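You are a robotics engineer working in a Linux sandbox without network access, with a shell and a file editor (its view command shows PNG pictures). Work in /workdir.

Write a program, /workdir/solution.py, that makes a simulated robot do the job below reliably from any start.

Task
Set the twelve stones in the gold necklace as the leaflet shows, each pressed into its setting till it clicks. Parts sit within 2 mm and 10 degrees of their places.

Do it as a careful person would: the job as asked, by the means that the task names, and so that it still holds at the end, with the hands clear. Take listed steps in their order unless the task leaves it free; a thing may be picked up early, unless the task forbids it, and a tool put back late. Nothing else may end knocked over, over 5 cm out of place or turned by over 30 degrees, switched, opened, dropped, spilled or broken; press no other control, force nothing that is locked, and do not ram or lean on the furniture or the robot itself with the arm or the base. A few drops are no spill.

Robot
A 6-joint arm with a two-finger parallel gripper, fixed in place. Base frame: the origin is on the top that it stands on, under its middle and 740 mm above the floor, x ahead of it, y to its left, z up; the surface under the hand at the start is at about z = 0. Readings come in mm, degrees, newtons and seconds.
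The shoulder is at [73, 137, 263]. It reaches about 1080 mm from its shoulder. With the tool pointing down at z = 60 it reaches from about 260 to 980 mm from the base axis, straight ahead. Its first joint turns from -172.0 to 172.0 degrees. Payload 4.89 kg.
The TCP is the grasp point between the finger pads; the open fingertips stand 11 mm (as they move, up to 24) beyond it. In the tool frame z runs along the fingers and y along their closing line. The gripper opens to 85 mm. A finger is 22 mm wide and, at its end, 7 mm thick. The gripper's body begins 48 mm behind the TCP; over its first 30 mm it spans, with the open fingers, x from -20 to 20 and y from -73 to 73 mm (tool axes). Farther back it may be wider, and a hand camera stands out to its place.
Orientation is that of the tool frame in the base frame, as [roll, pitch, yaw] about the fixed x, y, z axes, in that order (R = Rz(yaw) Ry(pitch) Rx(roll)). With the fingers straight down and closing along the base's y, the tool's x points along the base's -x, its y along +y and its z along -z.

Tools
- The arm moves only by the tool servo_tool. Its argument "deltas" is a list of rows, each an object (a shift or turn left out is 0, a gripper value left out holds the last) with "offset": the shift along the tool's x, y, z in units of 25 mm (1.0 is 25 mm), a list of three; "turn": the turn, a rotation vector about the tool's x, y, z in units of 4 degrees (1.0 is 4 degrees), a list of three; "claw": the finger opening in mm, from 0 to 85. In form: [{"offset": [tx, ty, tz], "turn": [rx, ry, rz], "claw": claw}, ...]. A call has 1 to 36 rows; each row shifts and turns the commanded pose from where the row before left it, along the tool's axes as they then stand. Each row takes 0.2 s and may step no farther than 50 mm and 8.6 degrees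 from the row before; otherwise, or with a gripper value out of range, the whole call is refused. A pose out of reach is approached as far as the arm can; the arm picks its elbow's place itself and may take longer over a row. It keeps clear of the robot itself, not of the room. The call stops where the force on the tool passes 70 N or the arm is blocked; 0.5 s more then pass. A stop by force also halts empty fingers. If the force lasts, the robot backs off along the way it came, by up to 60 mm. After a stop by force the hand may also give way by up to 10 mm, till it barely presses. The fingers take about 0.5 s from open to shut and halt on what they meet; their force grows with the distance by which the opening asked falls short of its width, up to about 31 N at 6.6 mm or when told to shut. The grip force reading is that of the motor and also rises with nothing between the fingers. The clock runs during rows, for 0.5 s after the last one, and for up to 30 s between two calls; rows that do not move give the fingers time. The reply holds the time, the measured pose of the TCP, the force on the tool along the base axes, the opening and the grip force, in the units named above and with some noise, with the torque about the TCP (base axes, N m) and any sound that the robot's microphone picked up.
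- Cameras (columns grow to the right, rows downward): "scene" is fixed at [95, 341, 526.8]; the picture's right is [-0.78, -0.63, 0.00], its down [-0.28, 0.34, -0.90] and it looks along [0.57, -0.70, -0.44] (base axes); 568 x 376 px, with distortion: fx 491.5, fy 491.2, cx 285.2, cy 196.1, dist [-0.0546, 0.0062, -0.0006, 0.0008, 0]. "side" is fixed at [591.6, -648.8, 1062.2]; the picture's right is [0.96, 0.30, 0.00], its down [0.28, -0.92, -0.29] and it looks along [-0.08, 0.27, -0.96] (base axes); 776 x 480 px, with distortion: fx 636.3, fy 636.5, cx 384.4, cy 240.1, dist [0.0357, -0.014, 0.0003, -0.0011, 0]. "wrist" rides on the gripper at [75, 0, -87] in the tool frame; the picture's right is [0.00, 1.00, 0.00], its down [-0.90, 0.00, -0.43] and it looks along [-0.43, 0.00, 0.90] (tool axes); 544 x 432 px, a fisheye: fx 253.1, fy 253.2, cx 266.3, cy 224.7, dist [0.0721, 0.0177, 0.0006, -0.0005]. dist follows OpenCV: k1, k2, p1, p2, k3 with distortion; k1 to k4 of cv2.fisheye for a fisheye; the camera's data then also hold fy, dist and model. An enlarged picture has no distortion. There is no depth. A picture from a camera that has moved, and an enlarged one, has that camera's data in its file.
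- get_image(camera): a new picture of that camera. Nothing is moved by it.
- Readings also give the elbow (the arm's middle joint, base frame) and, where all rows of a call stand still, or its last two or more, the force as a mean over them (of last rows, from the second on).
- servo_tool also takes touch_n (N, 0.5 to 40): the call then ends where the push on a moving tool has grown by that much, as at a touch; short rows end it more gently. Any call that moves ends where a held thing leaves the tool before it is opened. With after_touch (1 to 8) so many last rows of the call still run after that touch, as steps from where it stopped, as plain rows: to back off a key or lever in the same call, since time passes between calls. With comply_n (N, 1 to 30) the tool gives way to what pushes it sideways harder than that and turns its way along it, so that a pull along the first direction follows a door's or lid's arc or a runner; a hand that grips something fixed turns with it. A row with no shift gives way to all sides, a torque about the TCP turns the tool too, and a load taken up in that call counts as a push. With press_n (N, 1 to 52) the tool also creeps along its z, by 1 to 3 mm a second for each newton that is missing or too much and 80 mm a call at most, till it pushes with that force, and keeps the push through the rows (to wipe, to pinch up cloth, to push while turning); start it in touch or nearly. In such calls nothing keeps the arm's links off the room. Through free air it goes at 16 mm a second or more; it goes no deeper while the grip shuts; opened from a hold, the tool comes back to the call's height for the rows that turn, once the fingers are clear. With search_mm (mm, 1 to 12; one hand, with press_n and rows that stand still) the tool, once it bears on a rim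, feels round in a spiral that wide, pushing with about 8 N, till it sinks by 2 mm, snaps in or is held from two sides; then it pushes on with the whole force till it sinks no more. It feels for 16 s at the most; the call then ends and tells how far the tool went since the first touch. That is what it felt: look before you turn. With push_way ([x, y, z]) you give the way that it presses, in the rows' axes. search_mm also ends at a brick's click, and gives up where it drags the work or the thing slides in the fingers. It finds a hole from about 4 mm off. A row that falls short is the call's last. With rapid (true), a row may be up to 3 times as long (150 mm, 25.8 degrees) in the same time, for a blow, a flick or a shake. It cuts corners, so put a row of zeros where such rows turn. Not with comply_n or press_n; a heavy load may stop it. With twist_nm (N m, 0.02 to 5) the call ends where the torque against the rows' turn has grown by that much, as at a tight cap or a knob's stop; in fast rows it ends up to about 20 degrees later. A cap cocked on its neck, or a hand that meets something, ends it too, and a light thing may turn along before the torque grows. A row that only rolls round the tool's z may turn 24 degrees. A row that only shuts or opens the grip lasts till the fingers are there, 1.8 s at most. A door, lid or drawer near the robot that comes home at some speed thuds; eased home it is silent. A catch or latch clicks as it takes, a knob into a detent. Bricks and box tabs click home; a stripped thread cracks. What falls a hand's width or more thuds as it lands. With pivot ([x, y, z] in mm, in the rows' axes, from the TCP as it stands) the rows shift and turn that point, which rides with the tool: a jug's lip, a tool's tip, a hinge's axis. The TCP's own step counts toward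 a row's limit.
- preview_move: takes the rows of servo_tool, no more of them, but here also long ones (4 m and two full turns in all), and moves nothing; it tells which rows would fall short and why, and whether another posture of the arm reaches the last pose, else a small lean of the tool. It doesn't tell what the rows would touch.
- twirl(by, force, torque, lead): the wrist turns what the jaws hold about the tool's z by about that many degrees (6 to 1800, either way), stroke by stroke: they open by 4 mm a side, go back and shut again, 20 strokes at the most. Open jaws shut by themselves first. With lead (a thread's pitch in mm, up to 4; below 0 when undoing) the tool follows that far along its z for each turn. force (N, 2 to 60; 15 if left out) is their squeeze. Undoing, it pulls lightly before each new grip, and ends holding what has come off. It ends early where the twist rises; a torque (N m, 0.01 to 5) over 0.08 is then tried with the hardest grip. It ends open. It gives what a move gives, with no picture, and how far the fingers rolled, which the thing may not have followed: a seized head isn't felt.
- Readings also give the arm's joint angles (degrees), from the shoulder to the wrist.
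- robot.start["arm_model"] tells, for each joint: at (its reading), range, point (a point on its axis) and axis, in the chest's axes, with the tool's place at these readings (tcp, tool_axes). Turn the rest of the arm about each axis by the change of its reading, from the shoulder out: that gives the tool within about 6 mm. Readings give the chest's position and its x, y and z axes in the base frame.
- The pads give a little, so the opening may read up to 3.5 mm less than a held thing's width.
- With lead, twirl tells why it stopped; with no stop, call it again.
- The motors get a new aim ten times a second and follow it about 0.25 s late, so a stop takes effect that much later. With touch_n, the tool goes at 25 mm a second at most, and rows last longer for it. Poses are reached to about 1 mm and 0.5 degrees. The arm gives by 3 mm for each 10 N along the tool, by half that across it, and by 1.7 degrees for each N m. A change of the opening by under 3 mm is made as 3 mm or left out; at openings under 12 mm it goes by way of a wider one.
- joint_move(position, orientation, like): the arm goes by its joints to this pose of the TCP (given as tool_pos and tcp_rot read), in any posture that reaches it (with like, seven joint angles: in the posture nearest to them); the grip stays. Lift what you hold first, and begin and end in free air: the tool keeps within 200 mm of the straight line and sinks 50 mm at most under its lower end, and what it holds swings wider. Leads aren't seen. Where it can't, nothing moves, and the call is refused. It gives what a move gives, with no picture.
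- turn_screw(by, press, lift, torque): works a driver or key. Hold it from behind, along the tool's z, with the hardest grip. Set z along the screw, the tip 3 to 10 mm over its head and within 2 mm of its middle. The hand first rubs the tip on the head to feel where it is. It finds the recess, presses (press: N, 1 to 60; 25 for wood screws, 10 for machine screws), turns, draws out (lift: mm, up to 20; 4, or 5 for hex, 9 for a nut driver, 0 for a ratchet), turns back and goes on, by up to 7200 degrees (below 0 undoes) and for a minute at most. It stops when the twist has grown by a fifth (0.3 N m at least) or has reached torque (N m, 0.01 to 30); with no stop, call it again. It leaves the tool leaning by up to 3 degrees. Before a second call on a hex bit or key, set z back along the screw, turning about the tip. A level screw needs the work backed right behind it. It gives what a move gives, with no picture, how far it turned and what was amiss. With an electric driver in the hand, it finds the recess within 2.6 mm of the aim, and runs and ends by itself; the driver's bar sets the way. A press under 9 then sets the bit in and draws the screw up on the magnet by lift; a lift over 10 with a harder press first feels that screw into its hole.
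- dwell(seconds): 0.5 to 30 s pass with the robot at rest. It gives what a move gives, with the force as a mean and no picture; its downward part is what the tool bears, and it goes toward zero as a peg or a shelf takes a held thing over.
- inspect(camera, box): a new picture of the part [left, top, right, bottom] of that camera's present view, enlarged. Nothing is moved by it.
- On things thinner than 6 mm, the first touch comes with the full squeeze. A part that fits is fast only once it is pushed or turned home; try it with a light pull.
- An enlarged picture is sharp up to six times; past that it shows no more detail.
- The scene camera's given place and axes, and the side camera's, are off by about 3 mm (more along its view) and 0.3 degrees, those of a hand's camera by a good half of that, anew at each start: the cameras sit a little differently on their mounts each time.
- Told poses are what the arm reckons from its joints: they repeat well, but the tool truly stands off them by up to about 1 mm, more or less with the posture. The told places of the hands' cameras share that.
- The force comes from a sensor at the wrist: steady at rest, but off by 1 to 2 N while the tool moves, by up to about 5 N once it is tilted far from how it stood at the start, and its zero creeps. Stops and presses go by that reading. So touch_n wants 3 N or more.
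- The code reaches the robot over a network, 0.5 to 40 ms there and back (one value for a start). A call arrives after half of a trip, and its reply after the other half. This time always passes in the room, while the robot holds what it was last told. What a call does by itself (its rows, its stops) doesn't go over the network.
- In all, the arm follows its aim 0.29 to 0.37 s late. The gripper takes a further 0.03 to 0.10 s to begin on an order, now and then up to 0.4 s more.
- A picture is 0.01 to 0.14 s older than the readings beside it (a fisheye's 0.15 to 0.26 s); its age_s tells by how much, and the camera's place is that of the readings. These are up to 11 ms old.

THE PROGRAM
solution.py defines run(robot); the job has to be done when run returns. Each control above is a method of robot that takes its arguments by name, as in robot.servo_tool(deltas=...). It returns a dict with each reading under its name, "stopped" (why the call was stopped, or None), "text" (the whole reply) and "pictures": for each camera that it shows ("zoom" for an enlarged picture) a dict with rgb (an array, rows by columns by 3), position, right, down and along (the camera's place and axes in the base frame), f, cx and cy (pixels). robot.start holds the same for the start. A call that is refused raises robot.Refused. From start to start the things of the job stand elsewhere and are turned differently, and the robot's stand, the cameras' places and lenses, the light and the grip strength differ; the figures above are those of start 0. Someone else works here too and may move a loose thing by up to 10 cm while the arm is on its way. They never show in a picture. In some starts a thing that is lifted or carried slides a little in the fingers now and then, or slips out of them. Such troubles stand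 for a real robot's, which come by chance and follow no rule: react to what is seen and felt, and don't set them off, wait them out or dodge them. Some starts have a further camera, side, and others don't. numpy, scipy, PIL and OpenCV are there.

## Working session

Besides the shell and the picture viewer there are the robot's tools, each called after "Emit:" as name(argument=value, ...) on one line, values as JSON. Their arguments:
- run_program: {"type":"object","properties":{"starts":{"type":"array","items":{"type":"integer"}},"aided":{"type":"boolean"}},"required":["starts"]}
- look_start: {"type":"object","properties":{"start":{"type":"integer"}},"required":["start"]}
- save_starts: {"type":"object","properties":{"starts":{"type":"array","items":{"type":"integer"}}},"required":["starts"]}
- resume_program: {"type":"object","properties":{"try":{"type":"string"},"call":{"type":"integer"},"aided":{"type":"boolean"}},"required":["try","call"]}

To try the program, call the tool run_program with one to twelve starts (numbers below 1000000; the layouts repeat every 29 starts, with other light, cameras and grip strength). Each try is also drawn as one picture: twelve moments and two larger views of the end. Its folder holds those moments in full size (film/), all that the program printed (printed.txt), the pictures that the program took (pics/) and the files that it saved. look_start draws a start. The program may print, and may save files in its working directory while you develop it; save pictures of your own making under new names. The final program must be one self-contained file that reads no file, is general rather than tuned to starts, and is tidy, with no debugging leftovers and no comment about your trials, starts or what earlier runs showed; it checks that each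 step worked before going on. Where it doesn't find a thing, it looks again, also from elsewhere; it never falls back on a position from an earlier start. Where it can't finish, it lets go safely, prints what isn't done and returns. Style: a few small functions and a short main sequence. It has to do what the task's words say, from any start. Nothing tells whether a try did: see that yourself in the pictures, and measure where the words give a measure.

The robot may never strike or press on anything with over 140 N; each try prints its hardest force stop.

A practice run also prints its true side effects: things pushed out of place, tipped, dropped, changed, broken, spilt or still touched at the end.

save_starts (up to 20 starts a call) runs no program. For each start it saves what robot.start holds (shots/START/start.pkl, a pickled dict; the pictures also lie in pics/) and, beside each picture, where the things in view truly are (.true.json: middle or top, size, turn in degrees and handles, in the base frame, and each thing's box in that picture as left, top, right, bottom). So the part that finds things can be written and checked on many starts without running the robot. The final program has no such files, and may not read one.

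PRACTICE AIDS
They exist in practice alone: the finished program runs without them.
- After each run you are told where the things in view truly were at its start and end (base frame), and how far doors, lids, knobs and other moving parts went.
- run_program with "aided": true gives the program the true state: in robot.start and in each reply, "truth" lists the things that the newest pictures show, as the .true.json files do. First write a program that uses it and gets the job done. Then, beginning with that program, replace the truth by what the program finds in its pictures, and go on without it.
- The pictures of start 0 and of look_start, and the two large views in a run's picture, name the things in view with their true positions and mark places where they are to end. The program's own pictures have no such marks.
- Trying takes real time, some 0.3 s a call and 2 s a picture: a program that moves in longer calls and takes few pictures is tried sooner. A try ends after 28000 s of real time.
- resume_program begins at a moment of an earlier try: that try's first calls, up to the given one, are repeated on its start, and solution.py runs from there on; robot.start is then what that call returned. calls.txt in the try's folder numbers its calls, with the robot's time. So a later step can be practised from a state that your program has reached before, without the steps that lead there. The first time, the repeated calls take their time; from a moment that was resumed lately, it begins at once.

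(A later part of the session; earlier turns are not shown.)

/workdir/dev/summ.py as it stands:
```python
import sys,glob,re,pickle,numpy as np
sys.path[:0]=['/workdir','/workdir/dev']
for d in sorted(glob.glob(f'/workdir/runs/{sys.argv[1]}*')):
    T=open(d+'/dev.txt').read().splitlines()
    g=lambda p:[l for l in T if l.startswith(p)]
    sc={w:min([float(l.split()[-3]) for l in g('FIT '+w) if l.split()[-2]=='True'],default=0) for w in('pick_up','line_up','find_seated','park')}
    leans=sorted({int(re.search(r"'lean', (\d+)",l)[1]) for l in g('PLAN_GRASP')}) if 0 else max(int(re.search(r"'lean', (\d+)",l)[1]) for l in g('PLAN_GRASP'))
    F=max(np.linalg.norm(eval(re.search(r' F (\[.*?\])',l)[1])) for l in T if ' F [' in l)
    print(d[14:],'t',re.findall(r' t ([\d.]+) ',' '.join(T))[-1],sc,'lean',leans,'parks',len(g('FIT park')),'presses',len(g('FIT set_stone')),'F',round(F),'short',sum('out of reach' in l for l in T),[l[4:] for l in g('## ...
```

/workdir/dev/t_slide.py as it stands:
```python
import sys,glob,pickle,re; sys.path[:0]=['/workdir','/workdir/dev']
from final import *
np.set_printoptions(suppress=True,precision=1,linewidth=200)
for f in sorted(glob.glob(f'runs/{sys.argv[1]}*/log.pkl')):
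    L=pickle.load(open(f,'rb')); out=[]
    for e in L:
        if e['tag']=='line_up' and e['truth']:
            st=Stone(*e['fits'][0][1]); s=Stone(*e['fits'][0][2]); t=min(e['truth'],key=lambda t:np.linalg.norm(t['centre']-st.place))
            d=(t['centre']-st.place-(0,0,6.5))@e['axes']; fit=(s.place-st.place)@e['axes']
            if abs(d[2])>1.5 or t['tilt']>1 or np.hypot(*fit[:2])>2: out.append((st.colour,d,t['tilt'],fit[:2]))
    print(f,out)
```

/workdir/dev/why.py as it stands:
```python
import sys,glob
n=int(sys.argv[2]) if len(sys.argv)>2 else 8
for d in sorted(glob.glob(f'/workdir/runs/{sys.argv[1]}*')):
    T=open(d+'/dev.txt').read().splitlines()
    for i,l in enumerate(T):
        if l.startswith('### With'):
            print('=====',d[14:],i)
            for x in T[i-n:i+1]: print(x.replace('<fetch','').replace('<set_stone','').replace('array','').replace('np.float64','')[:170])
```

Emit:
run_program(starts=[70,71,72,73,74,75,76,77,78,79], aided=true)

```text
start 70: the program ran to its end; ended at 405 s after 242 calls; force stops 0; side effects: none; picture: runs/015_start70/film.png
truly, at the start (base frame, mm): white pearl button middle [481.0, -239.0, 6.0], turned -66.0 degrees; square green stone middle [523.0, -134.0, 6.0], turned -116.0 degrees; round blue stone middle [652.0, -466.0, 6.0], turned 22.0 degrees; oval red stone middle [547.0, -75.0, 6.0], turned 158.0 degrees; round blue stone middle [647.0, -583.0, 6.0], turned -99.0 degrees; square green stone middle [975.0, -363.0, 6.0], turned 93.0 degrees; white pearl button middle [745.0, -465.0, 6.0], turned -165.0 degrees; white pearl button middle [466.0, -299.0, 6.0], turned -64.0 degrees; oval purple stone middle [543.0, -178.0, 6.0], turned 144.0 degrees; square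 orange stone middle [448.0, -150.0, 6.0], turned -165.0 degrees; oval purple stone middle [513.0, -466.0, 6.0], turned -34.0 degrees; white pearl button middle [803.0, -511.0, 6.0], turned -163.0 degrees
truly, at the end (base frame, mm): white pearl button middle [641.0, -206.0, 24.0], turned -67.0 degrees; square green stone middle [718.0, -336.0, 24.0], turned -135.0 degrees; round blue stone middle [626.0, -280.0, 24.0], turned 22.0 degrees; oval red stone middle [646.0, -313.0, 24.0], turned 135.0 degrees; round blue stone middle [679.0, -333.0, 24.0], turned -99.0 degrees; square green stone middle [624.0, -241.0, 24.0], turned 45.0 degrees; white pearl button middle [753.0, -319.0, 24.0], turned -165.0 degrees; white pearl button middle [584.0, -269.0, 24.0], turned -63.0 degrees; oval purple stone middle [595.0, -308.0, 24.0], turned 135.0 degrees; square orange stone middle [618.0, -341.0, 24.0], turned -136.0 degrees; oval purple stone middle [651.0, -365.0, 24.0], turned -45.0 degrees; white pearl button middle [690.0, -376.0, 24.0], turned -165.0 degrees; setting slate middle [670.0, -289.0, 10.0], turned -45.0 degrees; necklace leaflet middle [774.0, -42.0, 133.0], turned -39.0 degrees
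All twelve stones are set.

start 71: the program ran to its end; ended at 446 s after 241 calls; force stops 0; side effects: none; picture: runs/015_start71/film.png
truly, at the start (base frame, mm): white pearl button middle [480.0, -245.0, 6.0], turned -120.0 degrees; square green stone middle [530.0, -280.0, 6.0], turned 145.0 degrees; round blue stone middle [771.0, -600.0, 6.0], turned -87.0 degrees; oval red stone middle [489.0, -313.0, 6.0], turned -18.0 degrees; round blue stone middle [790.0, -494.0, 6.0], turned -93.0 degrees; square green stone middle [699.0, -553.0, 6.0], turned -37.0 degrees; white pearl button middle [869.0, -499.0, 6.0], turned -88.0 degrees; white pearl button middle [634.0, -479.0, 6.0], turned 10.0 degrees; oval purple stone middle [536.0, -159.0, 6.0], turned 40.0 degrees; square orange stone middle [428.0, -216.0, 6.0], turned -172.0 degrees; oval purple stone middle [459.0, -157.0, 6.0], turned -140.0 degrees; white pearl button middle [556.0, -408.0, 6.0], turned 136.0 degrees; setting slate middle [707.0, -325.0, 10.0], turned -45.0 degrees; blue barrel bead middle [436.0, -25.0, 10.0], turned 79.0 degrees; white pearl bead middle [399.0, -62.0, 8.0], turned 123.0 degrees; teal crystal drop middle [362.0, -101.0, 19.0], turned 135.0 degrees
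truly, at the end (base frame, mm): white pearl button middle [677.0, -242.0, 24.0], turned -119.0 degrees; square green stone middle [661.0, -277.0, 24.0], turned 135.0 degrees; round blue stone middle [716.0, -369.0, 24.0], turned -114.0 degrees; oval red stone middle [682.0, -349.0, 24.0], turned -44.0 degrees; round blue stone middle [663.0, -316.0, 24.0], turned -92.0 degrees; square green stone middle [754.0, -371.0, 24.0], turned -45.0 degrees; white pearl button middle [789.0, -355.0, 24.0], turned -108.0 degrees; white pearl button middle [726.0, -412.0, 24.0], turned 10.0 degrees; oval purple stone middle [631.0, -344.0, 24.0], turned 135.0 degrees; square orange stone middle [654.0, -377.0, 24.0], turned -135.0 degrees; oval purple stone middle [687.0, -401.0, 24.0], turned -44.0 degrees; white pearl button middle [620.0, -305.0, 24.0], turned 136.0 degrees; setting slate middle [706.0, -325.0, 10.0], turned -45.0 degrees; necklace leaflet middle [950.0, -186.0, 133.0], turned -49.0 degrees
All twelve stones are set.

start 72: the program ran to its end; ended at 443 s after 248 calls; force stops 0; side effects: none; picture: runs/015_start72/film.png
truly, at the start (base frame, mm): white pearl button middle [525.0, -422.0, 6.0], turned 23.0 degrees; square green stone middle [510.0, -536.0, 6.0], turned -68.0 degrees; round blue stone middle [896.0, -553.0, 6.0], turned -116.0 degrees; oval red stone middle [556.0, -167.0, 6.0], turned -155.0 degrees; round blue stone middle [563.0, -471.0, 6.0], turned -168.0 degrees; square green stone middle [602.0, -539.0, 6.0], turned -149.0 degrees; white pearl button middle [864.0, -656.0, 6.0], turned -117.0 degrees; white pearl button middle [669.0, -625.0, 6.0], turned -115.0 degrees; oval purple stone middle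 [440.0, -223.0, 6.0], turned -172.0 degrees; square orange stone middle [430.0, -381.0, 6.0], turned 0.0 degrees; oval purple stone middle [584.0, -249.0, 6.0], turned -21.0 degrees; white pearl button middle [841.0, -482.0, 6.0], turned -26.0 degrees; teal crystal drop middle [362.0, -172.0, 19.0], turned 135.0 degrees
truly, at the end (base frame, mm): white pearl button middle [677.0, -313.0, 24.0], turned 24.0 degrees; square green stone middle [754.0, -442.0, 24.0], turned -45.0 degrees; round blue stone middle [716.0, -440.0, 24.0], turned -129.0 degrees; oval red stone middle [683.0, -420.0, 24.0], turned 136.0 degrees; round blue stone middle [663.0, -386.0, 24.0], turned -167.0 degrees; square green stone middle [661.0, -348.0, 24.0], turned -135.0 degrees; white pearl button middle [726.0, -482.0, 24.0], turned -117.0 degrees; white pearl button middle [620.0, -375.0, 24.0], turned -115.0 degrees; oval purple stone middle [687.0, -471.0, 24.0], turned 135.0 degrees; square orange stone middle [654.0, -448.0, 24.0], turned -45.0 degrees; oval purple stone middle [631.0, -415.0, 24.0], turned -44.0 degrees; white pearl button middle [789.0, -425.0, 24.0], turned -96.0 degrees; setting slate middle [707.0, -396.0, 10.0], turned -45.0 degrees; necklace leaflet middle [868.0, -204.0, 133.0], turned -44.0 degrees
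All twelve stones are set.

start 73: the program ran to its end; ended at 431 s after 264 calls; force stops 0; side effects: none; picture: runs/015_start73/film.png
truly, at the start (base frame, mm): white pearl button middle [423.0, -142.0, 6.0], turned -31.0 degrees; square green stone middle [307.0, -263.0, 6.0], turned -67.0 degrees; round blue stone middle [487.0, -400.0, 6.0], turned -89.0 degrees; oval red stone middle [622.0, 2.0, 6.0], turned -171.0 degrees; round blue stone middle [547.0, -460.0, 6.0], turned -48.0 degrees; square green stone middle [743.0, -418.0, 6.0], turned -34.0 degrees; white pearl button middle [794.0, -504.0, 6.0], turned -132.0 degrees; white pearl button middle [666.0, -573.0, 6.0], turned -50.0 degrees; oval purple stone middle [378.0, -135.0, 6.0], turned -50.0 degrees; square orange stone middle [428.0, -222.0, 6.0], turned -69.0 degrees; oval purple stone middle [496.0, -138.0, 6.0], turned 117.0 degrees; white pearl button middle [710.0, -482.0, 6.0], turned -161.0 degrees; setting slate middle [601.0, -290.0, 10.0], turned -45.0 degrees; teal crystal drop middle [256.0, -66.0, 19.0], turned 135.0 degrees; white pearl bead middle [293.0, -27.0, 8.0], turned 123.0 degrees
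truly, at the end (base frame, mm): white pearl button middle [571.0, -206.0, 24.0], turned -31.0 degrees; square green stone middle [555.0, -241.0, 24.0], turned -45.0 degrees; round blue stone middle [557.0, -280.0, 24.0], turned -89.0 degrees; oval red stone middle [577.0, -313.0, 24.0], turned -45.0 degrees; round blue stone middle [610.0, -333.0, 24.0], turned -47.0 degrees; square green stone middle [648.0, -335.0, 24.0], turned -45.0 degrees; white pearl button middle [621.0, -376.0, 24.0], turned -132.0 degrees; white pearl button middle [514.0, -269.0, 24.0], turned -51.0 degrees; oval purple stone middle [581.0, -365.0, 24.0], turned -44.0 degrees; square orange stone middle [548.0, -341.0, 24.0], turned -45.0 degrees; oval purple stone middle [525.0, -308.0, 24.0], turned 135.0 degrees; white pearl button middle [683.0, -319.0, 24.0], turned -162.0 degrees; setting slate middle [601.0, -289.0, 10.0], turned -45.0 degrees; necklace leaflet middle [843.0, -131.0, 133.0], turned -47.0 degrees
All twelve stones are set.

start 74: the program ran to its end; ended at 485 s after 292 calls; force stops 0; side effects: none; picture: runs/015_start74/film.png
truly, at the start (base frame, mm): white pearl button middle [457.0, -69.0, 6.0], turned -163.0 degrees; square green stone middle [405.0, -389.0, 6.0], turned 175.0 degrees; round blue stone middle [730.0, -529.0, 6.0], turned -94.0 degrees; oval red stone middle [497.0, -402.0, 6.0], turned -115.0 degrees; round blue stone middle [453.0, -221.0, 6.0], turned 100.0 degrees; square green stone middle [594.0, -441.0, 6.0], turned -55.0 degrees; white pearl button middle [816.0, -497.0, 6.0], turned -17.0 degrees; white pearl button middle [741.0, -388.0, 6.0], turned -155.0 degrees; oval purple stone middle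 [430.0, -172.0, 6.0], turned -24.0 degrees; square orange stone middle [382.0, -320.0, 6.0], turned 162.0 degrees; oval purple stone middle [513.0, -123.0, 6.0], turned -26.0 degrees; white pearl button middle [668.0, -577.0, 6.0], turned 154.0 degrees
truly, at the end (base frame, mm): white pearl button middle [606.0, -171.0, 24.0], turned -164.0 degrees; square green stone middle [683.0, -300.0, 24.0], turned 135.0 degrees; round blue stone middle [645.0, -298.0, 24.0], turned -94.0 degrees; oval red stone middle [612.0, -278.0, 24.0], turned -45.0 degrees; round blue stone middle [592.0, -245.0, 24.0], turned 101.0 degrees; square green stone middle [590.0, -206.0, 24.0], turned -43.0 degrees; white pearl button middle [656.0, -341.0, 24.0], turned -15.0 degrees; white pearl button middle [719.0, -284.0, 24.0], turned -154.0 degrees; oval purple stone middle [616.0, -330.0, 24.0], turned -44.0 degrees; square orange stone middle [583.0, -306.0, 24.0], turned 135.0 degrees; oval purple stone middle [560.0, -273.0, 24.0], turned -43.0 degrees; white pearl button middle [549.0, -234.0, 24.0], turned 153.0 degrees; setting slate middle [636.0, -254.0, 10.0], turned -45.0 degrees; necklace leaflet middle [839.0, -53.0, 133.0], turned -50.0 degrees
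With 0 stones set: the red stone is not where it was
All twelve stones are set.

start 75: the program ran to its end; ended at 421 s after 247 calls; force stops 0; side effects: none; picture: runs/015_start75/film.png
truly, at the start (base frame, mm): white pearl button middle [716.0, -382.0, 6.0], turned -142.0 degrees; square green stone middle [474.0, -159.0, 6.0], turned 85.0 degrees; round blue stone middle [721.0, -507.0, 6.0], turned 163.0 degrees; oval red stone middle [569.0, -111.0, 6.0], turned -139.0 degrees; round blue stone middle [834.0, -535.0, 6.0], turned 15.0 degrees; square green stone middle [816.0, -456.0, 6.0], turned 155.0 degrees; white pearl button middle [406.0, -302.0, 6.0], turned -42.0 degrees; white pearl button middle [586.0, -408.0, 6.0], turned -161.0 degrees; oval purple stone middle [420.0, -169.0, 6.0], turned -179.0 degrees; square orange stone middle [519.0, -147.0, 6.0], turned 67.0 degrees; oval purple stone middle [529.0, -21.0, 6.0], turned 163.0 degrees; white pearl button middle [585.0, -517.0, 6.0], turned -92.0 degrees; setting slate middle [636.0, -255.0, 10.0], turned -45.0 degrees; necklace leaflet middle [835.0, -102.0, 133.0], turned -52.0 degrees; teal crystal drop middle [291.0, -31.0, 19.0], turned 135.0 degrees
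truly, at the end (base frame, mm): white pearl button middle [718.0, -284.0, 24.0], turned -151.0 degrees; square green stone middle [590.0, -206.0, 24.0], turned 44.0 degrees; round blue stone middle [591.0, -245.0, 24.0], turned 164.0 degrees; oval red stone middle [611.0, -278.0, 24.0], turned -44.0 degrees; round blue stone middle [644.0, -298.0, 24.0], turned -25.0 degrees; square green stone middle [683.0, -300.0, 24.0], turned 134.0 degrees; white pearl button middle [549.0, -233.0, 24.0], turned -42.0 degrees; white pearl button middle [606.0, -171.0, 24.0], turned -161.0 degrees; oval purple stone middle [560.0, -273.0, 24.0], turned 135.0 degrees; square orange stone middle [583.0, -306.0, 24.0], turned 45.0 degrees; oval purple stone middle [616.0, -330.0, 24.0], turned 135.0 degrees; white pearl button middle [655.0, -341.0, 24.0], turned -92.0 degrees; setting slate middle [635.0, -254.0, 10.0], turned -45.0 degrees; necklace leaflet middle [835.0, -102.0, 133.0], turned -52.0 degrees
All twelve stones are set.

start 76: the program ran to its end; ended at 443 s after 240 calls; force stops 0; side effects: none; picture: runs/015_start76/film.png
truly, at the start (base frame, mm): white pearl button middle [507.0, -116.0, 6.0], turned 58.0 degrees; square green stone middle [462.0, -159.0, 6.0], turned -89.0 degrees; round blue stone middle [748.0, -419.0, 6.0], turned -166.0 degrees; oval red stone middle [470.0, -363.0, 6.0], turned 82.0 degrees; round blue stone middle [852.0, -446.0, 6.0], turned 65.0 degrees; square green stone middle [564.0, -441.0, 6.0], turned 116.0 degrees; white pearl button middle [529.0, -372.0, 6.0], turned 51.0 degrees; white pearl button middle [793.0, -561.0, 6.0], turned 50.0 degrees; oval purple stone middle [405.0,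 -320.0, 6.0], turned -114.0 degrees; square orange stone middle [587.0, -117.0, 6.0], turned 96.0 degrees; oval purple stone middle [463.0, -242.0, 6.0], turned 51.0 degrees; white pearl button middle [929.0, -393.0, 6.0], turned 13.0 degrees; gold spacer bead middle [433.0, 46.0, 5.0], turned 17.0 degrees; sun catcher leaflet middle [384.0, 328.0, 133.0], turned -45.0 degrees; white pearl bead middle [396.0, 83.0, 8.0], turned -173.0 degrees; blue barrel bead middle [401.0, 10.0, 10.0], turned 79.0 degrees
truly, at the end (base frame, mm): white pearl button middle [640.0, -206.0, 24.0], turned 58.0 degrees; square green stone middle [623.0, -241.0, 24.0], turned -135.0 degrees; round blue stone middle [625.0, -280.0, 24.0], turned 173.0 degrees; oval red stone middle [645.0, -313.0, 24.0], turned 135.0 degrees; round blue stone middle [678.0, -333.0, 24.0], turned 66.0 degrees; square green stone middle [717.0, -335.0, 24.0], turned 135.0 degrees; white pearl button middle [582.0, -269.0, 24.0], turned 52.0 degrees; white pearl button middle [689.0, -376.0, 24.0], turned -5.0 degrees; oval purple stone middle [650.0, -365.0, 24.0], turned -45.0 degrees; square orange stone middle [616.0, -341.0, 24.0], turned 135.0 degrees; oval purple stone middle [593.0, -308.0, 24.0], turned 136.0 degrees; white pearl button middle [752.0, -319.0, 24.0], turned -8.0 degrees; setting slate middle [669.0, -289.0, 10.0], turned -45.0 degrees; necklace leaflet middle [833.0, -113.0, 133.0], turned -47.0 degrees
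All twelve stones are set.

start 77: the program ran to its end; ended at 511 s after 304 calls; force stops 0; side effects: none; picture: runs/015_start77/film.png
truly, at the start (base frame, mm): white pearl button middle [234.0, 432.0, 6.0], turned -17.0 degrees; square green stone middle [161.0, 458.0, 6.0], turned -96.0 degrees; round blue stone middle [444.0, 812.0, 6.0], turned -5.0 degrees; oval red stone middle [27.0, 376.0, 6.0], turned 118.0 degrees; round blue stone middle [420.0, 511.0, 6.0], turned 36.0 degrees; square green stone middle [307.0, 848.0, 6.0], turned -43.0 degrees; white pearl button middle [455.0, 865.0, 6.0], turned -91.0 degrees; white pearl button middle [387.0, 728.0, 6.0], turned 83.0 degrees; oval purple stone middle [-1.0, 598.0, 6.0], turned 133.0 degrees; square orange stone middle [151.0, 516.0, 6.0], turned 20.0 degrees; oval purple stone middle [55.0, 488.0, 6.0], turned -157.0 degrees; white pearl button middle [563.0, 716.0, 6.0], turned -29.0 degrees
truly, at the end (base frame, mm): white pearl button middle [172.0, 607.0, 24.0], turned -16.0 degrees; square green stone middle [207.0, 590.0, 24.0], turned -135.0 degrees; round blue stone middle [298.0, 645.0, 24.0], turned -5.0 degrees; oval red stone middle [278.0, 612.0, 24.0], turned 45.0 degrees; round blue stone middle [245.0, 592.0, 24.0], turned 37.0 degrees; square green stone middle [300.0, 684.0, 24.0], turned -45.0 degrees; white pearl button middle [341.0, 656.0, 24.0], turned -120.0 degrees; white pearl button middle [284.0, 719.0, 24.0], turned 83.0 degrees; oval purple stone middle [330.0, 617.0, 24.0], turned 45.0 degrees; square orange stone middle [307.0, 584.0, 24.0], turned 45.0 degrees; oval purple stone middle [274.0, 560.0, 24.0], turned -134.0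 degrees; white pearl button middle [234.0, 549.0, 24.0], turned -29.0 degrees; setting slate middle [254.0, 636.0, 10.0], turned 45.0 degrees; necklace leaflet middle [127.0, 902.0, 133.0], turned 52.0 degrees
With 0 stones set: a place was out of reach
All twelve stones are set.

start 78: the program ran to its end; ended at 468 s after 270 calls; force stops 0; side effects: none; picture: runs/015_start78/film.png
truly, at the start (base frame, mm): white pearl button middle [554.0, -425.0, 6.0], turned -160.0 degrees; square green stone middle [583.0, 18.0, 6.0], turned 29.0 degrees; round blue stone middle [605.0, -464.0, 6.0], turned -22.0 degrees; oval red stone middle [506.0, -115.0, 6.0], turned -71.0 degrees; round blue stone middle [860.0, -313.0, 6.0], turned 98.0 degrees; square green stone middle [750.0, -422.0, 6.0], turned 169.0 degrees; white pearl button middle [785.0, -545.0, 6.0], turned 162.0 degrees; white pearl button middle [965.0, -339.0, 6.0], turned 19.0 degrees; oval purple stone middle [372.0, -239.0, 6.0], turned 87.0 degrees; square orange stone middle [460.0, -361.0, 6.0], turned 176.0 degrees; oval purple stone middle [595.0, -106.0, 6.0], turned -88.0 degrees; white pearl button middle [926.0, -490.0, 6.0], turned -170.0 degrees; setting slate middle [672.0, -290.0, 10.0], turned -45.0 degrees
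truly, at the end (base frame, mm): white pearl button middle [642.0, -207.0, 24.0], turned -161.0 degrees; square green stone middle [719.0, -336.0, 24.0], turned 44.0 degrees; round blue stone middle [627.0, -280.0, 24.0], turned -22.0 degrees; oval red stone middle [647.0, -314.0, 24.0], turned -44.0 degrees; round blue stone middle [680.0, -333.0, 24.0], turned 99.0 degrees; square green stone middle [625.0, -242.0, 24.0], turned 135.0 degrees; white pearl button middle [584.0, -269.0, 24.0], turned 162.0 degrees; white pearl button middle [754.0, -319.0, 24.0], turned -46.0 degrees; oval purple stone middle [652.0, -365.0, 24.0], turned 136.0 degrees; square orange stone middle [619.0, -342.0, 24.0], turned 134.0 degrees; oval purple stone middle [595.0, -308.0, 24.0], turned -44.0 degrees; white pearl button middle [691.0, -376.0, 24.0], turned 162.0 degrees; setting slate middle [671.0, -290.0, 10.0], turned -45.0 degrees; necklace leaflet middle [843.0, -96.0, 133.0], turned -45.0 degrees
All twelve stones are set.

start 79: the program ran to its end; ended at 463 s after 281 calls; force stops 0; side effects: none; picture: runs/015_start79/film.png
truly, at the start (base frame, mm): white pearl button middle [552.0, -123.0, 6.0], turned -30.0 degrees; square green stone middle [781.0, -424.0, 6.0], turned 139.0 degrees; round blue stone middle [530.0, -419.0, 6.0], turned -64.0 degrees; oval red stone middle [429.0, -352.0, 6.0], turned 137.0 degrees; round blue stone middle [770.0, -470.0, 6.0], turned -103.0 degrees; square green stone middle [736.0, -540.0, 6.0], turned -77.0 degrees; white pearl button middle [792.0, -513.0, 6.0], turned 168.0 degrees; white pearl button middle [847.0, -446.0, 6.0], turned -105.0 degrees; oval purple stone middle [514.0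, -519.0, 6.0], turned 149.0 degrees; square orange stone middle [439.0, -109.0, 6.0], turned -114.0 degrees; oval purple stone middle [514.0, -198.0, 6.0], turned 16.0 degrees; white pearl button middle [859.0, -386.0, 6.0], turned 1.0 degrees
truly, at the end (base frame, mm): white pearl button middle [606.0, -242.0, 24.0], turned -29.0 degrees; square green stone middle [683.0, -371.0, 24.0], turned 135.0 degrees; round blue stone middle [592.0, -315.0, 24.0], turned -64.0 degrees; oval red stone middle [611.0, -349.0, 24.0], turned 136.0 degrees; round blue stone middle [645.0, -369.0, 24.0], turned -103.0 degrees; square green stone middle [590.0, -277.0, 24.0], turned -46.0 degrees; white pearl button middle [549.0, -304.0, 24.0], turned 168.0 degrees; white pearl button middle [655.0, -412.0, 24.0], turned -104.0 degrees; oval purple stone middle [560.0, -344.0, 24.0], turned 135.0 degrees; square orange stone middle [583.0, -377.0, 24.0], turned -136.0 degrees; oval purple stone middle [616.0, -400.0, 24.0], turned -45.0 degrees; white pearl button middle [718.0, -355.0, 24.0], turned 1.0 degrees; setting slate middle [635.0, -325.0, 10.0], turned -45.0 degrees; necklace leaflet middle [851.0, -155.0, 133.0], turned -51.0 degrees
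With 8 stones set: the purple stone is not where it was
All twelve stones are set.
```

```bash
cd /workdir && python3 dev/summ.py 015; python3 dev/why.py 015 9 | cut -c1-220; python3 dev/t_slide.py 015 | cut -c1-200 | head -30
```

```text
015_start70 t 404.5 {'pick_up': 0.74, 'line_up': 0.64, 'find_seated': 0.76, 'park': 0.84} lean 20 parks 1 presses 1 F 40 short 0 [] All twelve
015_start71 t 445.8 {'pick_up': 0.71, 'line_up': 0.64, 'find_seated': 0.79, 'park': 0.81} lean 10 parks 2 presses 0 F 4 short 0 [] All twelve
015_start72 t 443.1 {'pick_up': 0.75, 'line_up': 0.64, 'find_seated': 0.78, 'park': 0.81} lean 35 parks 3 presses 0 F 4 short 0 [] All twelve
015_start73 t 430.9 {'pick_up': 0.73, 'line_up': 0.67, 'find_seated': 0.8, 'park': 0.83} lean 10 parks 1 presses 3 F 42 short 0 [] All twelve
015_start74 t 485.3 {'pick_up': 0.75, 'line_up': 0.68, 'find_seated': 0.8, 'park': 0} lean 0 parks 0 presses 3 F 38 short 0 ['With 0 stones set: the red stone is not where it was'] All twelve
015_start75 t 421.1 {'pick_up': 0.73, 'line_up': 0.66, 'find_seated': 0.73, 'park': 0.8} lean 10 parks 1 presses 2 F 47 short 0 [] All twelve
015_start76 t 442.9 {'pick_up': 0.73, 'line_up': 0.67, 'find_seated': 0.76, 'park': 0.89} lean 10 parks 2 presses 0 F 4 short 0 [] All twelve
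015_start77 t 511.0 {'pick_up': 0.73, 'line_up': 0.67, 'find_seated': 0.8, 'park': 0.9} lean 10 parks 1 presses 3 F 41 short 11 ['With 0 stones set: a place was out of reach'] All twelve
015_start78 t 467.7 {'pick_up': 0.72, 'line_up': 0.67, 'find_seated': 0.78, 'park': 0.88} lean 30 parks 2 presses 2 F 42 short 0 [] All twelve
015_start79 t 463.0 {'pick_up': 0.75, 'line_up': 0.65, 'find_seated': 0.69, 'park': 0} lean 0 parks 0 presses 2 F 39 short 0 ['With 8 stones set: the purple stone is not where it was'] All twelve
===== 015_start74 52
   pic 19 look_down 
FIND_STONES [('red', 5, -203, 0, 0), ('blue', 260, -128, 0, 0), ('green', -69, -260, 0, 0), ('green', 102, -162, 0, 0), ('purple', -204, -87, 0, 0), ('orange', -134, -227
PLAN_GRASP ('red', ([   5.3, -203. ,    0. ]), 'turn', -71, 'lean', 0, True, 'room', 61.0) cpu 0.0
   grip<approach<pick_up t 56.8 [537.8  60.8 309.8] 167 0 F [0.1, -0.1, 0.1] w 25.2 0.1   
   travel<approach<pick_up t 58.1 [526.   51.1 310.7] 167 0 F [0.5, 0.1, -0.1] w 25.2 0.0   
   travel<approach<pick_up t 61.7 [ 501.7 -401.7   65.5] 154 0 F [0.0, 0.1, 0.1] w 25.2 0.1   
   travel<approach<pick_up t 63.0 [ 498.5 -402.3   67.5] 154 0 F [0.3, -0.2, 0.0] w 25.2 0.0   
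   pic 20 pick_up 
FIT pick_up red [-4.  -3.8] -20 0.01 False False
### With 0 stones set: the red stone is not where it was
===== 015_start77 51
   look_down<find_stones<look_over t 48.3 [239.6 310.4 310.7] -138 0 F [0.6, 0.4, -0.2] w 85.0 0.0   ['out of reach']
   pic 19 look_down 
FIND_STONES [('blue', 27, -206, 0, 0), ('purple', -208, 154, 0, 0), ('purple', -247, 36, 0, 0), ('green', 188, 113, 0, 0), ('blue', 259, -11, 0, 0), ('green', -194, -59, 
PLAN_GRASP ('red', ([-345.9,  -22.9,    0. ]), 'turn', 73, 'lean', 0, True, 'room', 31.6) cpu 0.0
   grip<approach<pick_up t 52.8 [239.6 310.4 310.6] -138 0 F [0.4, 0.4, -0.1] w 25.0 0.0   
   travel<approach<pick_up t 53.7 [239.6 310.4 310.6] -138 0 F [0.6, 0.3, 0.0] w 25.0 0.0   ['out of reach']
   travel<approach<pick_up t 54.6 [238.7 309.9 310.4] -137 0 F [0.1, 0.4, 0.3] w 25.0 0.1   ['out of reach']
   travel<approach<pick_up t 55.5 [238.8 309.9 310.4] -137 0 F [0.5, 0.3, 0.3] w 25.0 0.0   ['out of reach']
   travel<approach<pick_up t 56.4 [238.8 309.9 310.4] -137 0 F [0.4, 0.4, 0.2] w 25.0 0.0   ['out of reach']
### With 0 stones set: a place was out of reach
===== 015_start79 249
   insert t 287.8 [ 584.5 -377.5   47.5] -137 0 F [0.2, -0.3, 0.5] w 16.7 30.5 stopped in row 11: the force on the tool changed by as much   
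   insert t 294.6 [ 583.5 -377.    46.4] -136 1 F [1.8, 0.0, -2.2] w 16.7 30.4 stopped in row 4: it sank and bears again, or is held from t snap 
   grip<insert t 295.8 [ 583.6 -376.8   47.3] -136 1 F [0.3, -0.7, -0.1] w 24.8 0.1   
   insert t 297.0 [ 583.4 -376.8   67.5] -136 1 F [0.4, -1.0, -0.2] w 24.8 0.1   
SET_STONE 7 cpu 0.4
PLAN_GRASP ('purple', ([-174.7,    4.2,    0. ]), 'turn', 61, 'lean', 0, True, 'room', 40.2) cpu 0.0
   travel<approach<pick_up t 299.8 [ 514.9 -198.8   68.1] -74 0 F [0.4, -0.7, -0.6] w 24.8 0.1   
   pic 38 pick_up 
FIT pick_up purple [0.8 0.6] 36 0.02 False False
### With 8 stones set: the purple stone is not where it was
runs/015_start70/log.pkl []
runs/015_start71/log.pkl []
runs/015_start72/log.pkl []
runs/015_start73/log.pkl []
runs/015_start74/log.pkl []
runs/015_start75/log.pkl []
runs/015_start76/log.pkl [('purple', array([1. , 1.2, 0. ]), 0, array([-1.1,  1.7]))]
runs/015_start77/log.pkl []
runs/015_start78/log.pkl []
runs/015_start79/log.pkl []
```

Emit:
run_program(starts=[80,81,82,83,84,85,86,63,65], aided=true)

```text
start 80: the program ran to its end; ended at 551 s after 354 calls; force stops 0; side effects: none; picture: runs/016_start80/film.png
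truly, at the start (base frame, mm): white pearl button middle [466.0, -276.0, 6.0], turned -70.0 degrees; square green stone middle [712.0, -400.0, 6.0], turned -170.0 degrees; round blue stone middle [880.0, -359.0, 6.0], turned -27.0 degrees; oval red stone middle [393.0, -279.0, 6.0], turned -102.0 degrees; round blue stone middle [668.0, -448.0, 6.0], turned -2.0 degrees; square green stone middle [764.0, -423.0, 6.0], turned 148.0 degrees; white pearl button middle [969.0, -319.0, 6.0], turned -160.0 degrees; white pearl button middle [927.0, -372.0, 6.0], turned 11.0 degrees; oval purple stone middle [552.0, -62.0, 6.0], turned 143.0 degrees; square orange stone middle [451.0, -75.0, 6.0], turned -33.0 degrees; oval purple stone middle [467.0, -132.0, 6.0], turned -138.0 degrees; white pearl button middle [843.0, -432.0, 6.0], turned -108.0 degrees
truly, at the end (base frame, mm): white pearl button middle [606.0, -171.0, 24.0], turned -69.0 degrees; square green stone middle [590.0, -206.0, 24.0], turned -135.0 degrees; round blue stone middle [645.0, -298.0, 24.0], turned -27.0 degrees; oval red stone middle [611.0, -278.0, 24.0], turned -44.0 degrees; round blue stone middle [592.0, -245.0, 24.0], turned -2.0 degrees; square green stone middle [683.0, -300.0, 24.0], turned 135.0 degrees; white pearl button middle [655.0, -341.0, 24.0], turned 131.0 degrees; white pearl button middle [549.0, -234.0, 24.0], turned -38.0 degrees; oval purple stone middle [616.0, -330.0, 24.0], turned 136.0 degrees; square orange stone middle [583.0, -306.0, 24.0], turned -44.0 degrees; oval purple stone middle [560.0, -273.0, 24.0], turned -45.0 degrees; white pearl button middle [718.0, -284.0, 24.0], turned -107.0 degrees; setting slate middle [636.0, -254.0, 10.0], turned -45.0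 degrees; necklace leaflet middle [854.0, -78.0, 133.0], turned -51.0 degrees
With 0 stones set: the red stone is not where it was
All twelve stones are set.

start 81: the program ran to its end; ended at 558 s after 320 calls; force stops 0; side effects: none; picture: runs/016_start81/film.png
truly, at the start (base frame, mm): white pearl button middle [495.0, -451.0, 6.0], turned 42.0 degrees; square green stone middle [503.0, -203.0, 6.0], turned -151.0 degrees; round blue stone middle [501.0, -362.0, 6.0], turned 55.0 degrees; oval red stone middle [648.0, -135.0, 6.0], turned 71.0 degrees; round blue stone middle [868.0, -437.0, 6.0], turned 59.0 degrees; square green stone middle [993.0, -386.0, 6.0], turned -53.0 degrees; white pearl button middle [780.0, -537.0, 6.0], turned -19.0 degrees; white pearl button middle [655.0, -629.0, 6.0], turned 94.0 degrees; oval purple stone middle [527.0, -149.0, 6.0], turned -135.0 degrees; square orange stone middle [616.0, -61.0, 6.0], turned 61.0 degrees; oval purple stone middle [383.0, -262.0, 6.0], turned 62.0 degrees; white pearl button middle [919.0, -449.0, 6.0], turned 156.0 degrees; necklace leaflet middle [825.0, -78.0, 133.0], turned -47.0 degrees; gold spacer bead middle [468.0, 10.0, 5.0], turned 17.0 degrees; blue barrel bead middle [436.0, -25.0, 10.0], turned 79.0 degrees; white pearl bead middle [399.0, -62.0, 8.0], turned 123.0 degrees
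truly, at the end (base frame, mm): white pearl button middle [677.0, -242.0, 24.0], turned 44.0 degrees; square green stone middle [661.0, -277.0, 24.0], turned -135.0 degrees; round blue stone middle [663.0, -316.0, 24.0], turned 56.0 degrees; oval red stone middle [683.0, -349.0, 24.0], turned 137.0 degrees; round blue stone middle [716.0, -369.0, 24.0], turned -10.0 degrees; square green stone middle [755.0, -371.0, 24.0], turned -45.0 degrees; white pearl button middle [620.0, -305.0, 24.0], turned -94.0 degrees; white pearl button middle [727.0, -412.0, 24.0], turned 95.0 degrees; oval purple stone middle [631.0, -344.0, 24.0], turned -45.0 degrees; square orange stone middle [655.0, -377.0, 24.0], turned 45.0 degrees; oval purple stone middle [688.0, -401.0, 24.0], turned 135.0 degrees; white pearl button middle [790.0, -355.0, 24.0], turned 132.0 degrees; setting slate middle [707.0, -325.0, 10.0], turned -45.0 degrees; necklace leaflet middle [825.0, -78.0, 133.0], turned -47.0 degrees
With 10 stones set: the white stone is not where it was
All twelve stones are set.

start 82: the program ran to its end; ended at 497 s after 272 calls; force stops 0; side effects: none; picture: runs/016_start82/film.png
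truly, at the start (base frame, mm): white pearl button middle [429.0, -278.0, 6.0], turned -103.0 degrees; square green stone middle [496.0, -53.0, 6.0], turned -49.0 degrees; round blue stone middle [611.0, -541.0, 6.0], turned 75.0 degrees; oval red stone middle [422.0, -153.0, 6.0], turned -125.0 degrees; round blue stone middle [874.0, -452.0, 6.0], turned 103.0 degrees; square green stone middle [719.0, -385.0, 6.0], turned 141.0 degrees; white pearl button middle [820.0, -393.0, 6.0], turned 104.0 degrees; white pearl button middle [817.0, -447.0, 6.0], turned -54.0 degrees; oval purple stone middle [516.0, -117.0, 6.0], turned 128.0 degrees; square orange stone middle [549.0, -72.0, 6.0], turned -58.0 degrees; oval purple stone middle [600.0, -84.0, 6.0], turned -14.0 degrees; white pearl button middle [911.0, -365.0, 6.0], turned -68.0 degrees; teal crystal drop middle [291.0, -31.0, 19.0], turned 135.0 degrees; white pearl bead middle [328.0, 9.0, 8.0], turned 123.0 degrees; blue barrel bead middle [366.0, 46.0, 10.0], turned 79.0 degrees; setting slate middle [636.0, -255.0, 10.0], turned -45.0 degrees
truly, at the end (base frame, mm): white pearl button middle [606.0, -171.0, 24.0], turned -102.0 degrees; square green stone middle [589.0, -206.0, 24.0], turned -46.0 degrees; round blue stone middle [591.0, -245.0, 24.0], turned 76.0 degrees; oval red stone middle [611.0, -278.0, 24.0], turned -44.0 degrees; round blue stone middle [644.0, -298.0, 24.0], turned 65.0 degrees; square green stone middle [683.0, -300.0, 24.0], turned 135.0 degrees; white pearl button middle [718.0, -284.0, 24.0], turned 104.0 degrees; white pearl button middle [549.0, -234.0, 24.0], turned -55.0 degrees; oval purple stone middle [560.0, -273.0, 24.0], turned 136.0 degrees; square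 orange stone middle [583.0, -306.0, 24.0], turned -44.0 degrees; oval purple stone middle [616.0, -330.0, 24.0], turned -45.0 degrees; white pearl button middle [655.0, -341.0, 24.0], turned -127.0 degrees; setting slate middle [635.0, -254.0, 10.0], turned -45.0 degrees; necklace leaflet middle [737.0, -13.0, 133.0], turned -45.0 degrees
All twelve stones are set.

start 83: the program ran to its end; ended at 419 s after 240 calls; force stops 0; side effects: none; picture: runs/016_start83/film.png
truly, at the start (base frame, mm): white pearl button middle [567.0, -74.0, 6.0], turned -32.0 degrees; square green stone middle [470.0, -360.0, 6.0], turned -179.0 degrees; round blue stone middle [491.0, -459.0, 6.0], turned 107.0 degrees; oval red stone middle [432.0, -195.0, 6.0], turned -55.0 degrees; round blue stone middle [537.0, -608.0, 6.0], turned 140.0 degrees; square green stone middle [544.0, -545.0, 6.0], turned 74.0 degrees; white pearl button middle [813.0, -466.0, 6.0], turned -26.0 degrees; white pearl button middle [739.0, -486.0, 6.0], turned -145.0 degrees; oval purple stone middle [375.0, -286.0, 6.0], turned -126.0 degrees; square orange stone middle [499.0, -222.0, 6.0], turned 146.0 degrees; oval purple stone middle [511.0, -179.0, 6.0], turned -22.0 degrees; white pearl button middle [862.0, -516.0, 6.0], turned 22.0 degrees; setting slate middle [636.0, -325.0, 10.0], turned -45.0 degrees; teal crystal drop middle [291.0, -101.0, 19.0], turned 135.0 degrees; white pearl bead middle [328.0, -62.0, 8.0], turned 123.0 degrees
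truly, at the end (base frame, mm): white pearl button middle [606.0, -242.0, 24.0], turned -31.0 degrees; square green stone middle [590.0, -277.0, 24.0], turned -135.0 degrees; round blue stone middle [592.0, -315.0, 24.0], turned 108.0 degrees; oval red stone middle [612.0, -349.0, 24.0], turned -45.0 degrees; round blue stone middle [645.0, -369.0, 24.0], turned 141.0 degrees; square green stone middle [683.0, -371.0, 24.0], turned 45.0 degrees; white pearl button middle [549.0, -305.0, 24.0], turned -25.0 degrees; white pearl button middle [719.0, -354.0, 24.0], turned -145.0 degrees; oval purple stone middle [616.0, -400.0, 24.0], turned -45.0 degrees; square orange stone middle [583.0, -377.0, 24.0], turned 135.0 degrees; oval purple stone middle [560.0, -344.0, 24.0], turned -45.0 degrees; white pearl button middle [656.0, -411.0, 24.0], turned 7.0 degrees; setting slate middle [636.0, -325.0, 10.0], turned -45.0 degrees; necklace leaflet middle [816.0, -100.0, 133.0], turned -40.0 degrees
All twelve stones are set.

start 84: the program ran to its end; ended at 535 s after 308 calls; force stops 0; side effects: none; picture: runs/016_start84/film.png
truly, at the start (base frame, mm): white pearl button middle [607.0, -561.0, 6.0], turned 157.0 degrees; square green stone middle [280.0, -290.0, 6.0], turned -159.0 degrees; round blue stone middle [868.0, -589.0, 6.0], turned 20.0 degrees; oval red stone middle [499.0, -414.0, 6.0], turned -64.0 degrees; round blue stone middle [829.0, -613.0, 6.0], turned 4.0 degrees; square green stone middle [791.0, -535.0, 6.0], turned 109.0 degrees; white pearl button middle [511.0, -474.0, 6.0], turned -1.0 degrees; white pearl button middle [874.0, -364.0, 6.0], turned 179.0 degrees; oval purple stone middle [550.0,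 -181.0, 6.0], turned -98.0 degrees; square orange stone middle [514.0, -114.0, 6.0], turned -109.0 degrees; oval purple stone middle [468.0, -458.0, 6.0], turned 5.0 degrees; white pearl button middle [842.0, -396.0, 6.0], turned 104.0 degrees; teal crystal drop middle [291.0, -101.0, 19.0], turned 135.0 degrees; white pearl bead middle [328.0, -62.0, 8.0], turned 123.0 degrees; white pearl bead middle [251.0, -59.0, 8.0], turned 90.0 degrees; blue barrel bead middle [366.0, -25.0, 10.0], turned 79.0 degrees
truly, at the end (base frame, mm): white pearl button middle [548.0, -304.0, 24.0], turned 157.0 degrees; square green stone middle [589.0, -277.0, 24.0], turned -134.0 degrees; round blue stone middle [644.0, -369.0, 24.0], turned 4.0 degrees; oval red stone middle [611.0, -349.0, 24.0], turned -44.0 degrees; round blue stone middle [591.0, -315.0, 24.0], turned -11.0 degrees; square green stone middle [682.0, -371.0, 24.0], turned 135.0 degrees; white pearl button middle [606.0, -242.0, 24.0], turned -1.0 degrees; white pearl button middle [654.0, -412.0, 24.0], turned -180.0 degrees; oval purple stone middle [615.0, -400.0, 24.0], turned -44.0 degrees; square orange stone middle [582.0, -377.0, 24.0], turned -135.0 degrees; oval purple stone middle [559.0, -343.0, 24.0], turned -45.0 degrees; white pearl button middle [717.0, -355.0, 24.0], turned 104.0 degrees; setting slate middle [635.0, -325.0, 10.0], turned -45.0 degrees; necklace leaflet middle [903.0, -192.0, 133.0], turned -48.0 degrees
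With 4 stones set: the green stone is not where it was
All twelve stones are set.

start 85: the program ran to its end; ended at 412 s after 237 calls; force stops 0; side effects: none; picture: runs/016_start85/film.png
truly, at the start (base frame, mm): white pearl button middle [399.0, -78.0, 6.0], turned 96.0 degrees; square green stone middle [457.0, -122.0, 6.0], turned 115.0 degrees; round blue stone middle [671.0, -518.0, 6.0], turned -173.0 degrees; oval red stone middle [500.0, -140.0, 6.0], turned 18.0 degrees; round blue stone middle [766.0, -419.0, 6.0], turned 9.0 degrees; square green stone middle [799.0, -474.0, 6.0], turned 94.0 degrees; white pearl button middle [591.0, -404.0, 6.0], turned 29.0 degrees; white pearl button middle [541.0, -436.0, 6.0], turned -163.0 degrees; oval purple stone middle [531.0, 52.0, 6.0], turned 35.0 degrees; square orange stone middle [581.0, -17.0, 6.0], turned -154.0 degrees; oval purple stone middle [392.0, -320.0, 6.0], turned -139.0 degrees; white pearl button middle [887.0, -403.0, 6.0], turned -126.0 degrees; teal crystal drop middle [291.0, -31.0, 19.0], turned 135.0 degrees; setting slate middle [636.0, -255.0, 10.0], turned -45.0 degrees; white pearl bead middle [328.0, 9.0, 8.0], turned 123.0 degrees; white pearl bead middle [251.0, 12.0, 8.0], turned 90.0 degrees
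truly, at the end (base frame, mm): white pearl button middle [606.0, -171.0, 24.0], turned 95.0 degrees; square green stone middle [589.0, -206.0, 24.0], turned 135.0 degrees; round blue stone middle [644.0, -298.0, 24.0], turned -173.0 degrees; oval red stone middle [611.0, -278.0, 24.0], turned -45.0 degrees; round blue stone middle [591.0, -245.0, 24.0], turned 9.0 degrees; square green stone middle [683.0, -300.0, 24.0], turned 135.0 degrees; white pearl button middle [718.0, -284.0, 24.0], turned 29.0 degrees; white pearl button middle [548.0, -234.0, 24.0], turned -162.0 degrees; oval purple stone middle [616.0, -330.0, 24.0], turned -45.0 degrees; square orange stone middle [582.0, -306.0, 24.0], turned -136.0 degrees; oval purple stone middle [559.0, -273.0, 24.0], turned -45.0 degrees; white pearl button middle [655.0, -341.0, 24.0], turned 164.0 degrees; setting slate middle [635.0, -254.0, 10.0], turned -45.0 degrees; necklace leaflet middle [879.0, -89.0, 133.0], turned -45.0 degrees
All twelve stones are set.

start 86: the program ran to its end; ended at 571 s after 346 calls; force stops 0; side effects: none; picture: runs/016_start86/film.png
truly, at the start (base frame, mm): white pearl button middle [440.0, -350.0, 6.0], turned 20.0 degrees; square green stone middle [564.0, -412.0, 6.0], turned -59.0 degrees; round blue stone middle [507.0, -430.0, 6.0], turned -17.0 degrees; oval red stone middle [474.0, 7.0, 6.0], turned 83.0 degrees; round blue stone middle [824.0, -592.0, 6.0], turned -148.0 degrees; square green stone middle [972.0, -401.0, 6.0], turned -149.0 degrees; white pearl button middle [796.0, -448.0, 6.0], turned 82.0 degrees; white pearl button middle [650.0, -546.0, 6.0], turned -112.0 degrees; oval purple stone middle [516.0, -206.0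, 6.0], turned -7.0 degrees; square orange stone middle [499.0, -255.0, 6.0], turned 10.0 degrees; oval purple stone middle [699.0, -48.0, 6.0], turned 168.0 degrees; white pearl button middle [749.0, -473.0, 6.0], turned 145.0 degrees
truly, at the end (base frame, mm): white pearl button middle [642.0, -207.0, 24.0], turned 21.0 degrees; square green stone middle [625.0, -242.0, 24.0], turned -45.0 degrees; round blue stone middle [627.0, -281.0, 24.0], turned -15.0 degrees; oval red stone middle [647.0, -314.0, 24.0], turned 135.0 degrees; round blue stone middle [680.0, -334.0, 24.0], turned -167.0 degrees; square green stone middle [719.0, -336.0, 24.0], turned 135.0 degrees; white pearl button middle [754.0, -319.0, 24.0], turned 82.0 degrees; white pearl button middle [691.0, -377.0, 24.0], turned -112.0 degrees; oval purple stone middle [596.0, -309.0, 24.0], turned -44.0 degrees; square orange stone middle [619.0, -342.0, 24.0], turned 44.0 degrees; oval purple stone middle [652.0, -366.0, 24.0], turned 135.0 degrees; white pearl button middle [585.0, -270.0, 24.0], turned 145.0 degrees; setting slate middle [671.0, -290.0, 10.0], turned -45.0 degrees; necklace leaflet middle [926.0, -165.0, 133.0], turned -47.0 degrees
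With 0 stones set: the red stone is not where it was
All twelve stones are set.

start 63: the program ran to its end; ended at 422 s after 244 calls; force stops 0; side effects: none; picture: runs/016_start63/film.png
truly, at the start (base frame, mm): white pearl button middle [539.0, 749.0, 6.0], turned -64.0 degrees; square green stone middle [517.0, 554.0, 6.0], turned 97.0 degrees; round blue stone middle [550.0, 843.0, 6.0], turned -145.0 degrees; oval red stone middle [144.0, 662.0, 6.0], turned 82.0 degrees; round blue stone middle [432.0, 841.0, 6.0], turned -140.0 degrees; square green stone middle [612.0, 654.0, 6.0], turned -167.0 degrees; white pearl button middle [297.0, 513.0, 6.0], turned 147.0 degrees; white pearl button middle [561.0, 660.0, 6.0], turned -130.0 degrees; oval purple stone middle [445.0, 621.0, 6.0], turned -171.0 degrees; square orange stone middle [47.0, 530.0, 6.0], turned -41.0 degrees; oval purple stone middle [261.0, 485.0, 6.0], turned -100.0 degrees; white pearl button middle [499.0, 868.0, 6.0], turned 180.0 degrees
truly, at the end (base frame, mm): white pearl button middle [412.0, 727.0, 24.0], turned -64.0 degrees; square green stone middle [277.0, 661.0, 24.0], turned 135.0 degrees; round blue stone middle [369.0, 716.0, 24.0], turned -154.0 degrees; oval red stone middle [349.0, 683.0, 24.0], turned 46.0 degrees; round blue stone middle [316.0, 663.0, 24.0], turned 149.0 degrees; square green stone middle [371.0, 754.0, 24.0], turned -134.0 degrees; white pearl button middle [242.0, 677.0, 24.0], turned 147.0 degrees; white pearl button middle [305.0, 620.0, 24.0], turned -130.0 degrees; oval purple stone middle [344.0, 631.0, 24.0], turned -135.0 degrees; square orange stone middle [377.0, 654.0, 24.0], turned -45.0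 degrees; oval purple stone middle [401.0, 688.0, 24.0], turned -134.0 degrees; white pearl button middle [355.0, 790.0, 24.0], turned 160.0 degrees; setting slate middle [325.0, 707.0, 10.0], turned 45.0 degrees; necklace leaflet middle [145.0, 930.0, 133.0], turned 40.0 degrees
All twelve stones are set.

start 65: the program ran to its end; ended at 447 s after 268 calls; force stops 0; side effects: none; picture: runs/016_start65/film.png
truly, at the start (base frame, mm): white pearl button middle [270.0, -418.0, 6.0], turned 135.0 degrees; square green stone middle [180.0, -414.0, 6.0], turned 54.0 degrees; round blue stone middle [178.0, -780.0, 6.0], turned 147.0 degrees; oval red stone middle [277.0, -368.0, 6.0], turned 44.0 degrees; round blue stone middle [127.0, -735.0, 6.0], turned -23.0 degrees; square green stone middle [277.0, -814.0, 6.0], turned 106.0 degrees; white pearl button middle [401.0, -780.0, 6.0], turned -140.0 degrees; white pearl button middle [436.0, -887.0, 6.0], turned -77.0 degrees; oval purple stone middle [432.0, -368.0, 6.0], turned 92.0 degrees; square orange stone middle [232.0, -476.0, 6.0], turned -163.0 degrees; oval purple stone middle [106.0, -632.0, 6.0], turned 179.0 degrees; white pearl button middle [85.0, -818.0, 6.0], turned 168.0 degrees
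truly, at the end (base frame, mm): white pearl button middle [308.0, -550.0, 24.0], turned 135.0 degrees; square green stone middle [272.0, -563.0, 24.0], turned 90.0 degrees; round blue stone middle [246.0, -666.0, 24.0], turned 147.0 degrees; oval red stone middle [236.0, -629.0, 24.0], turned 90.0 degrees; round blue stone middle [246.0, -591.0, 24.0], turned -22.0 degrees; square green stone middle [271.0, -695.0, 24.0], turned 90.0 degrees; white pearl button middle [308.0, -709.0, 24.0], turned -140.0 degrees; white pearl button middle [223.0, -704.0, 24.0], turned -117.0 degrees; oval purple stone middle [203.0, -669.0, 24.0], turned 90.0 degrees; square orange stone middle [196.0, -629.0, 24.0], turned 180.0 degrees; oval purple stone middle [203.0, -589.0, 24.0], turned -90.0 degrees; white pearl button middle [223.0, -553.0, 24.0], turned 169.0 degrees; setting slate middle [270.0, -629.0, 10.0], turned -90.0 degrees; necklace leaflet middle [549.0, -630.0, 133.0], turned -90.0 degrees
All twelve stones are set.
```

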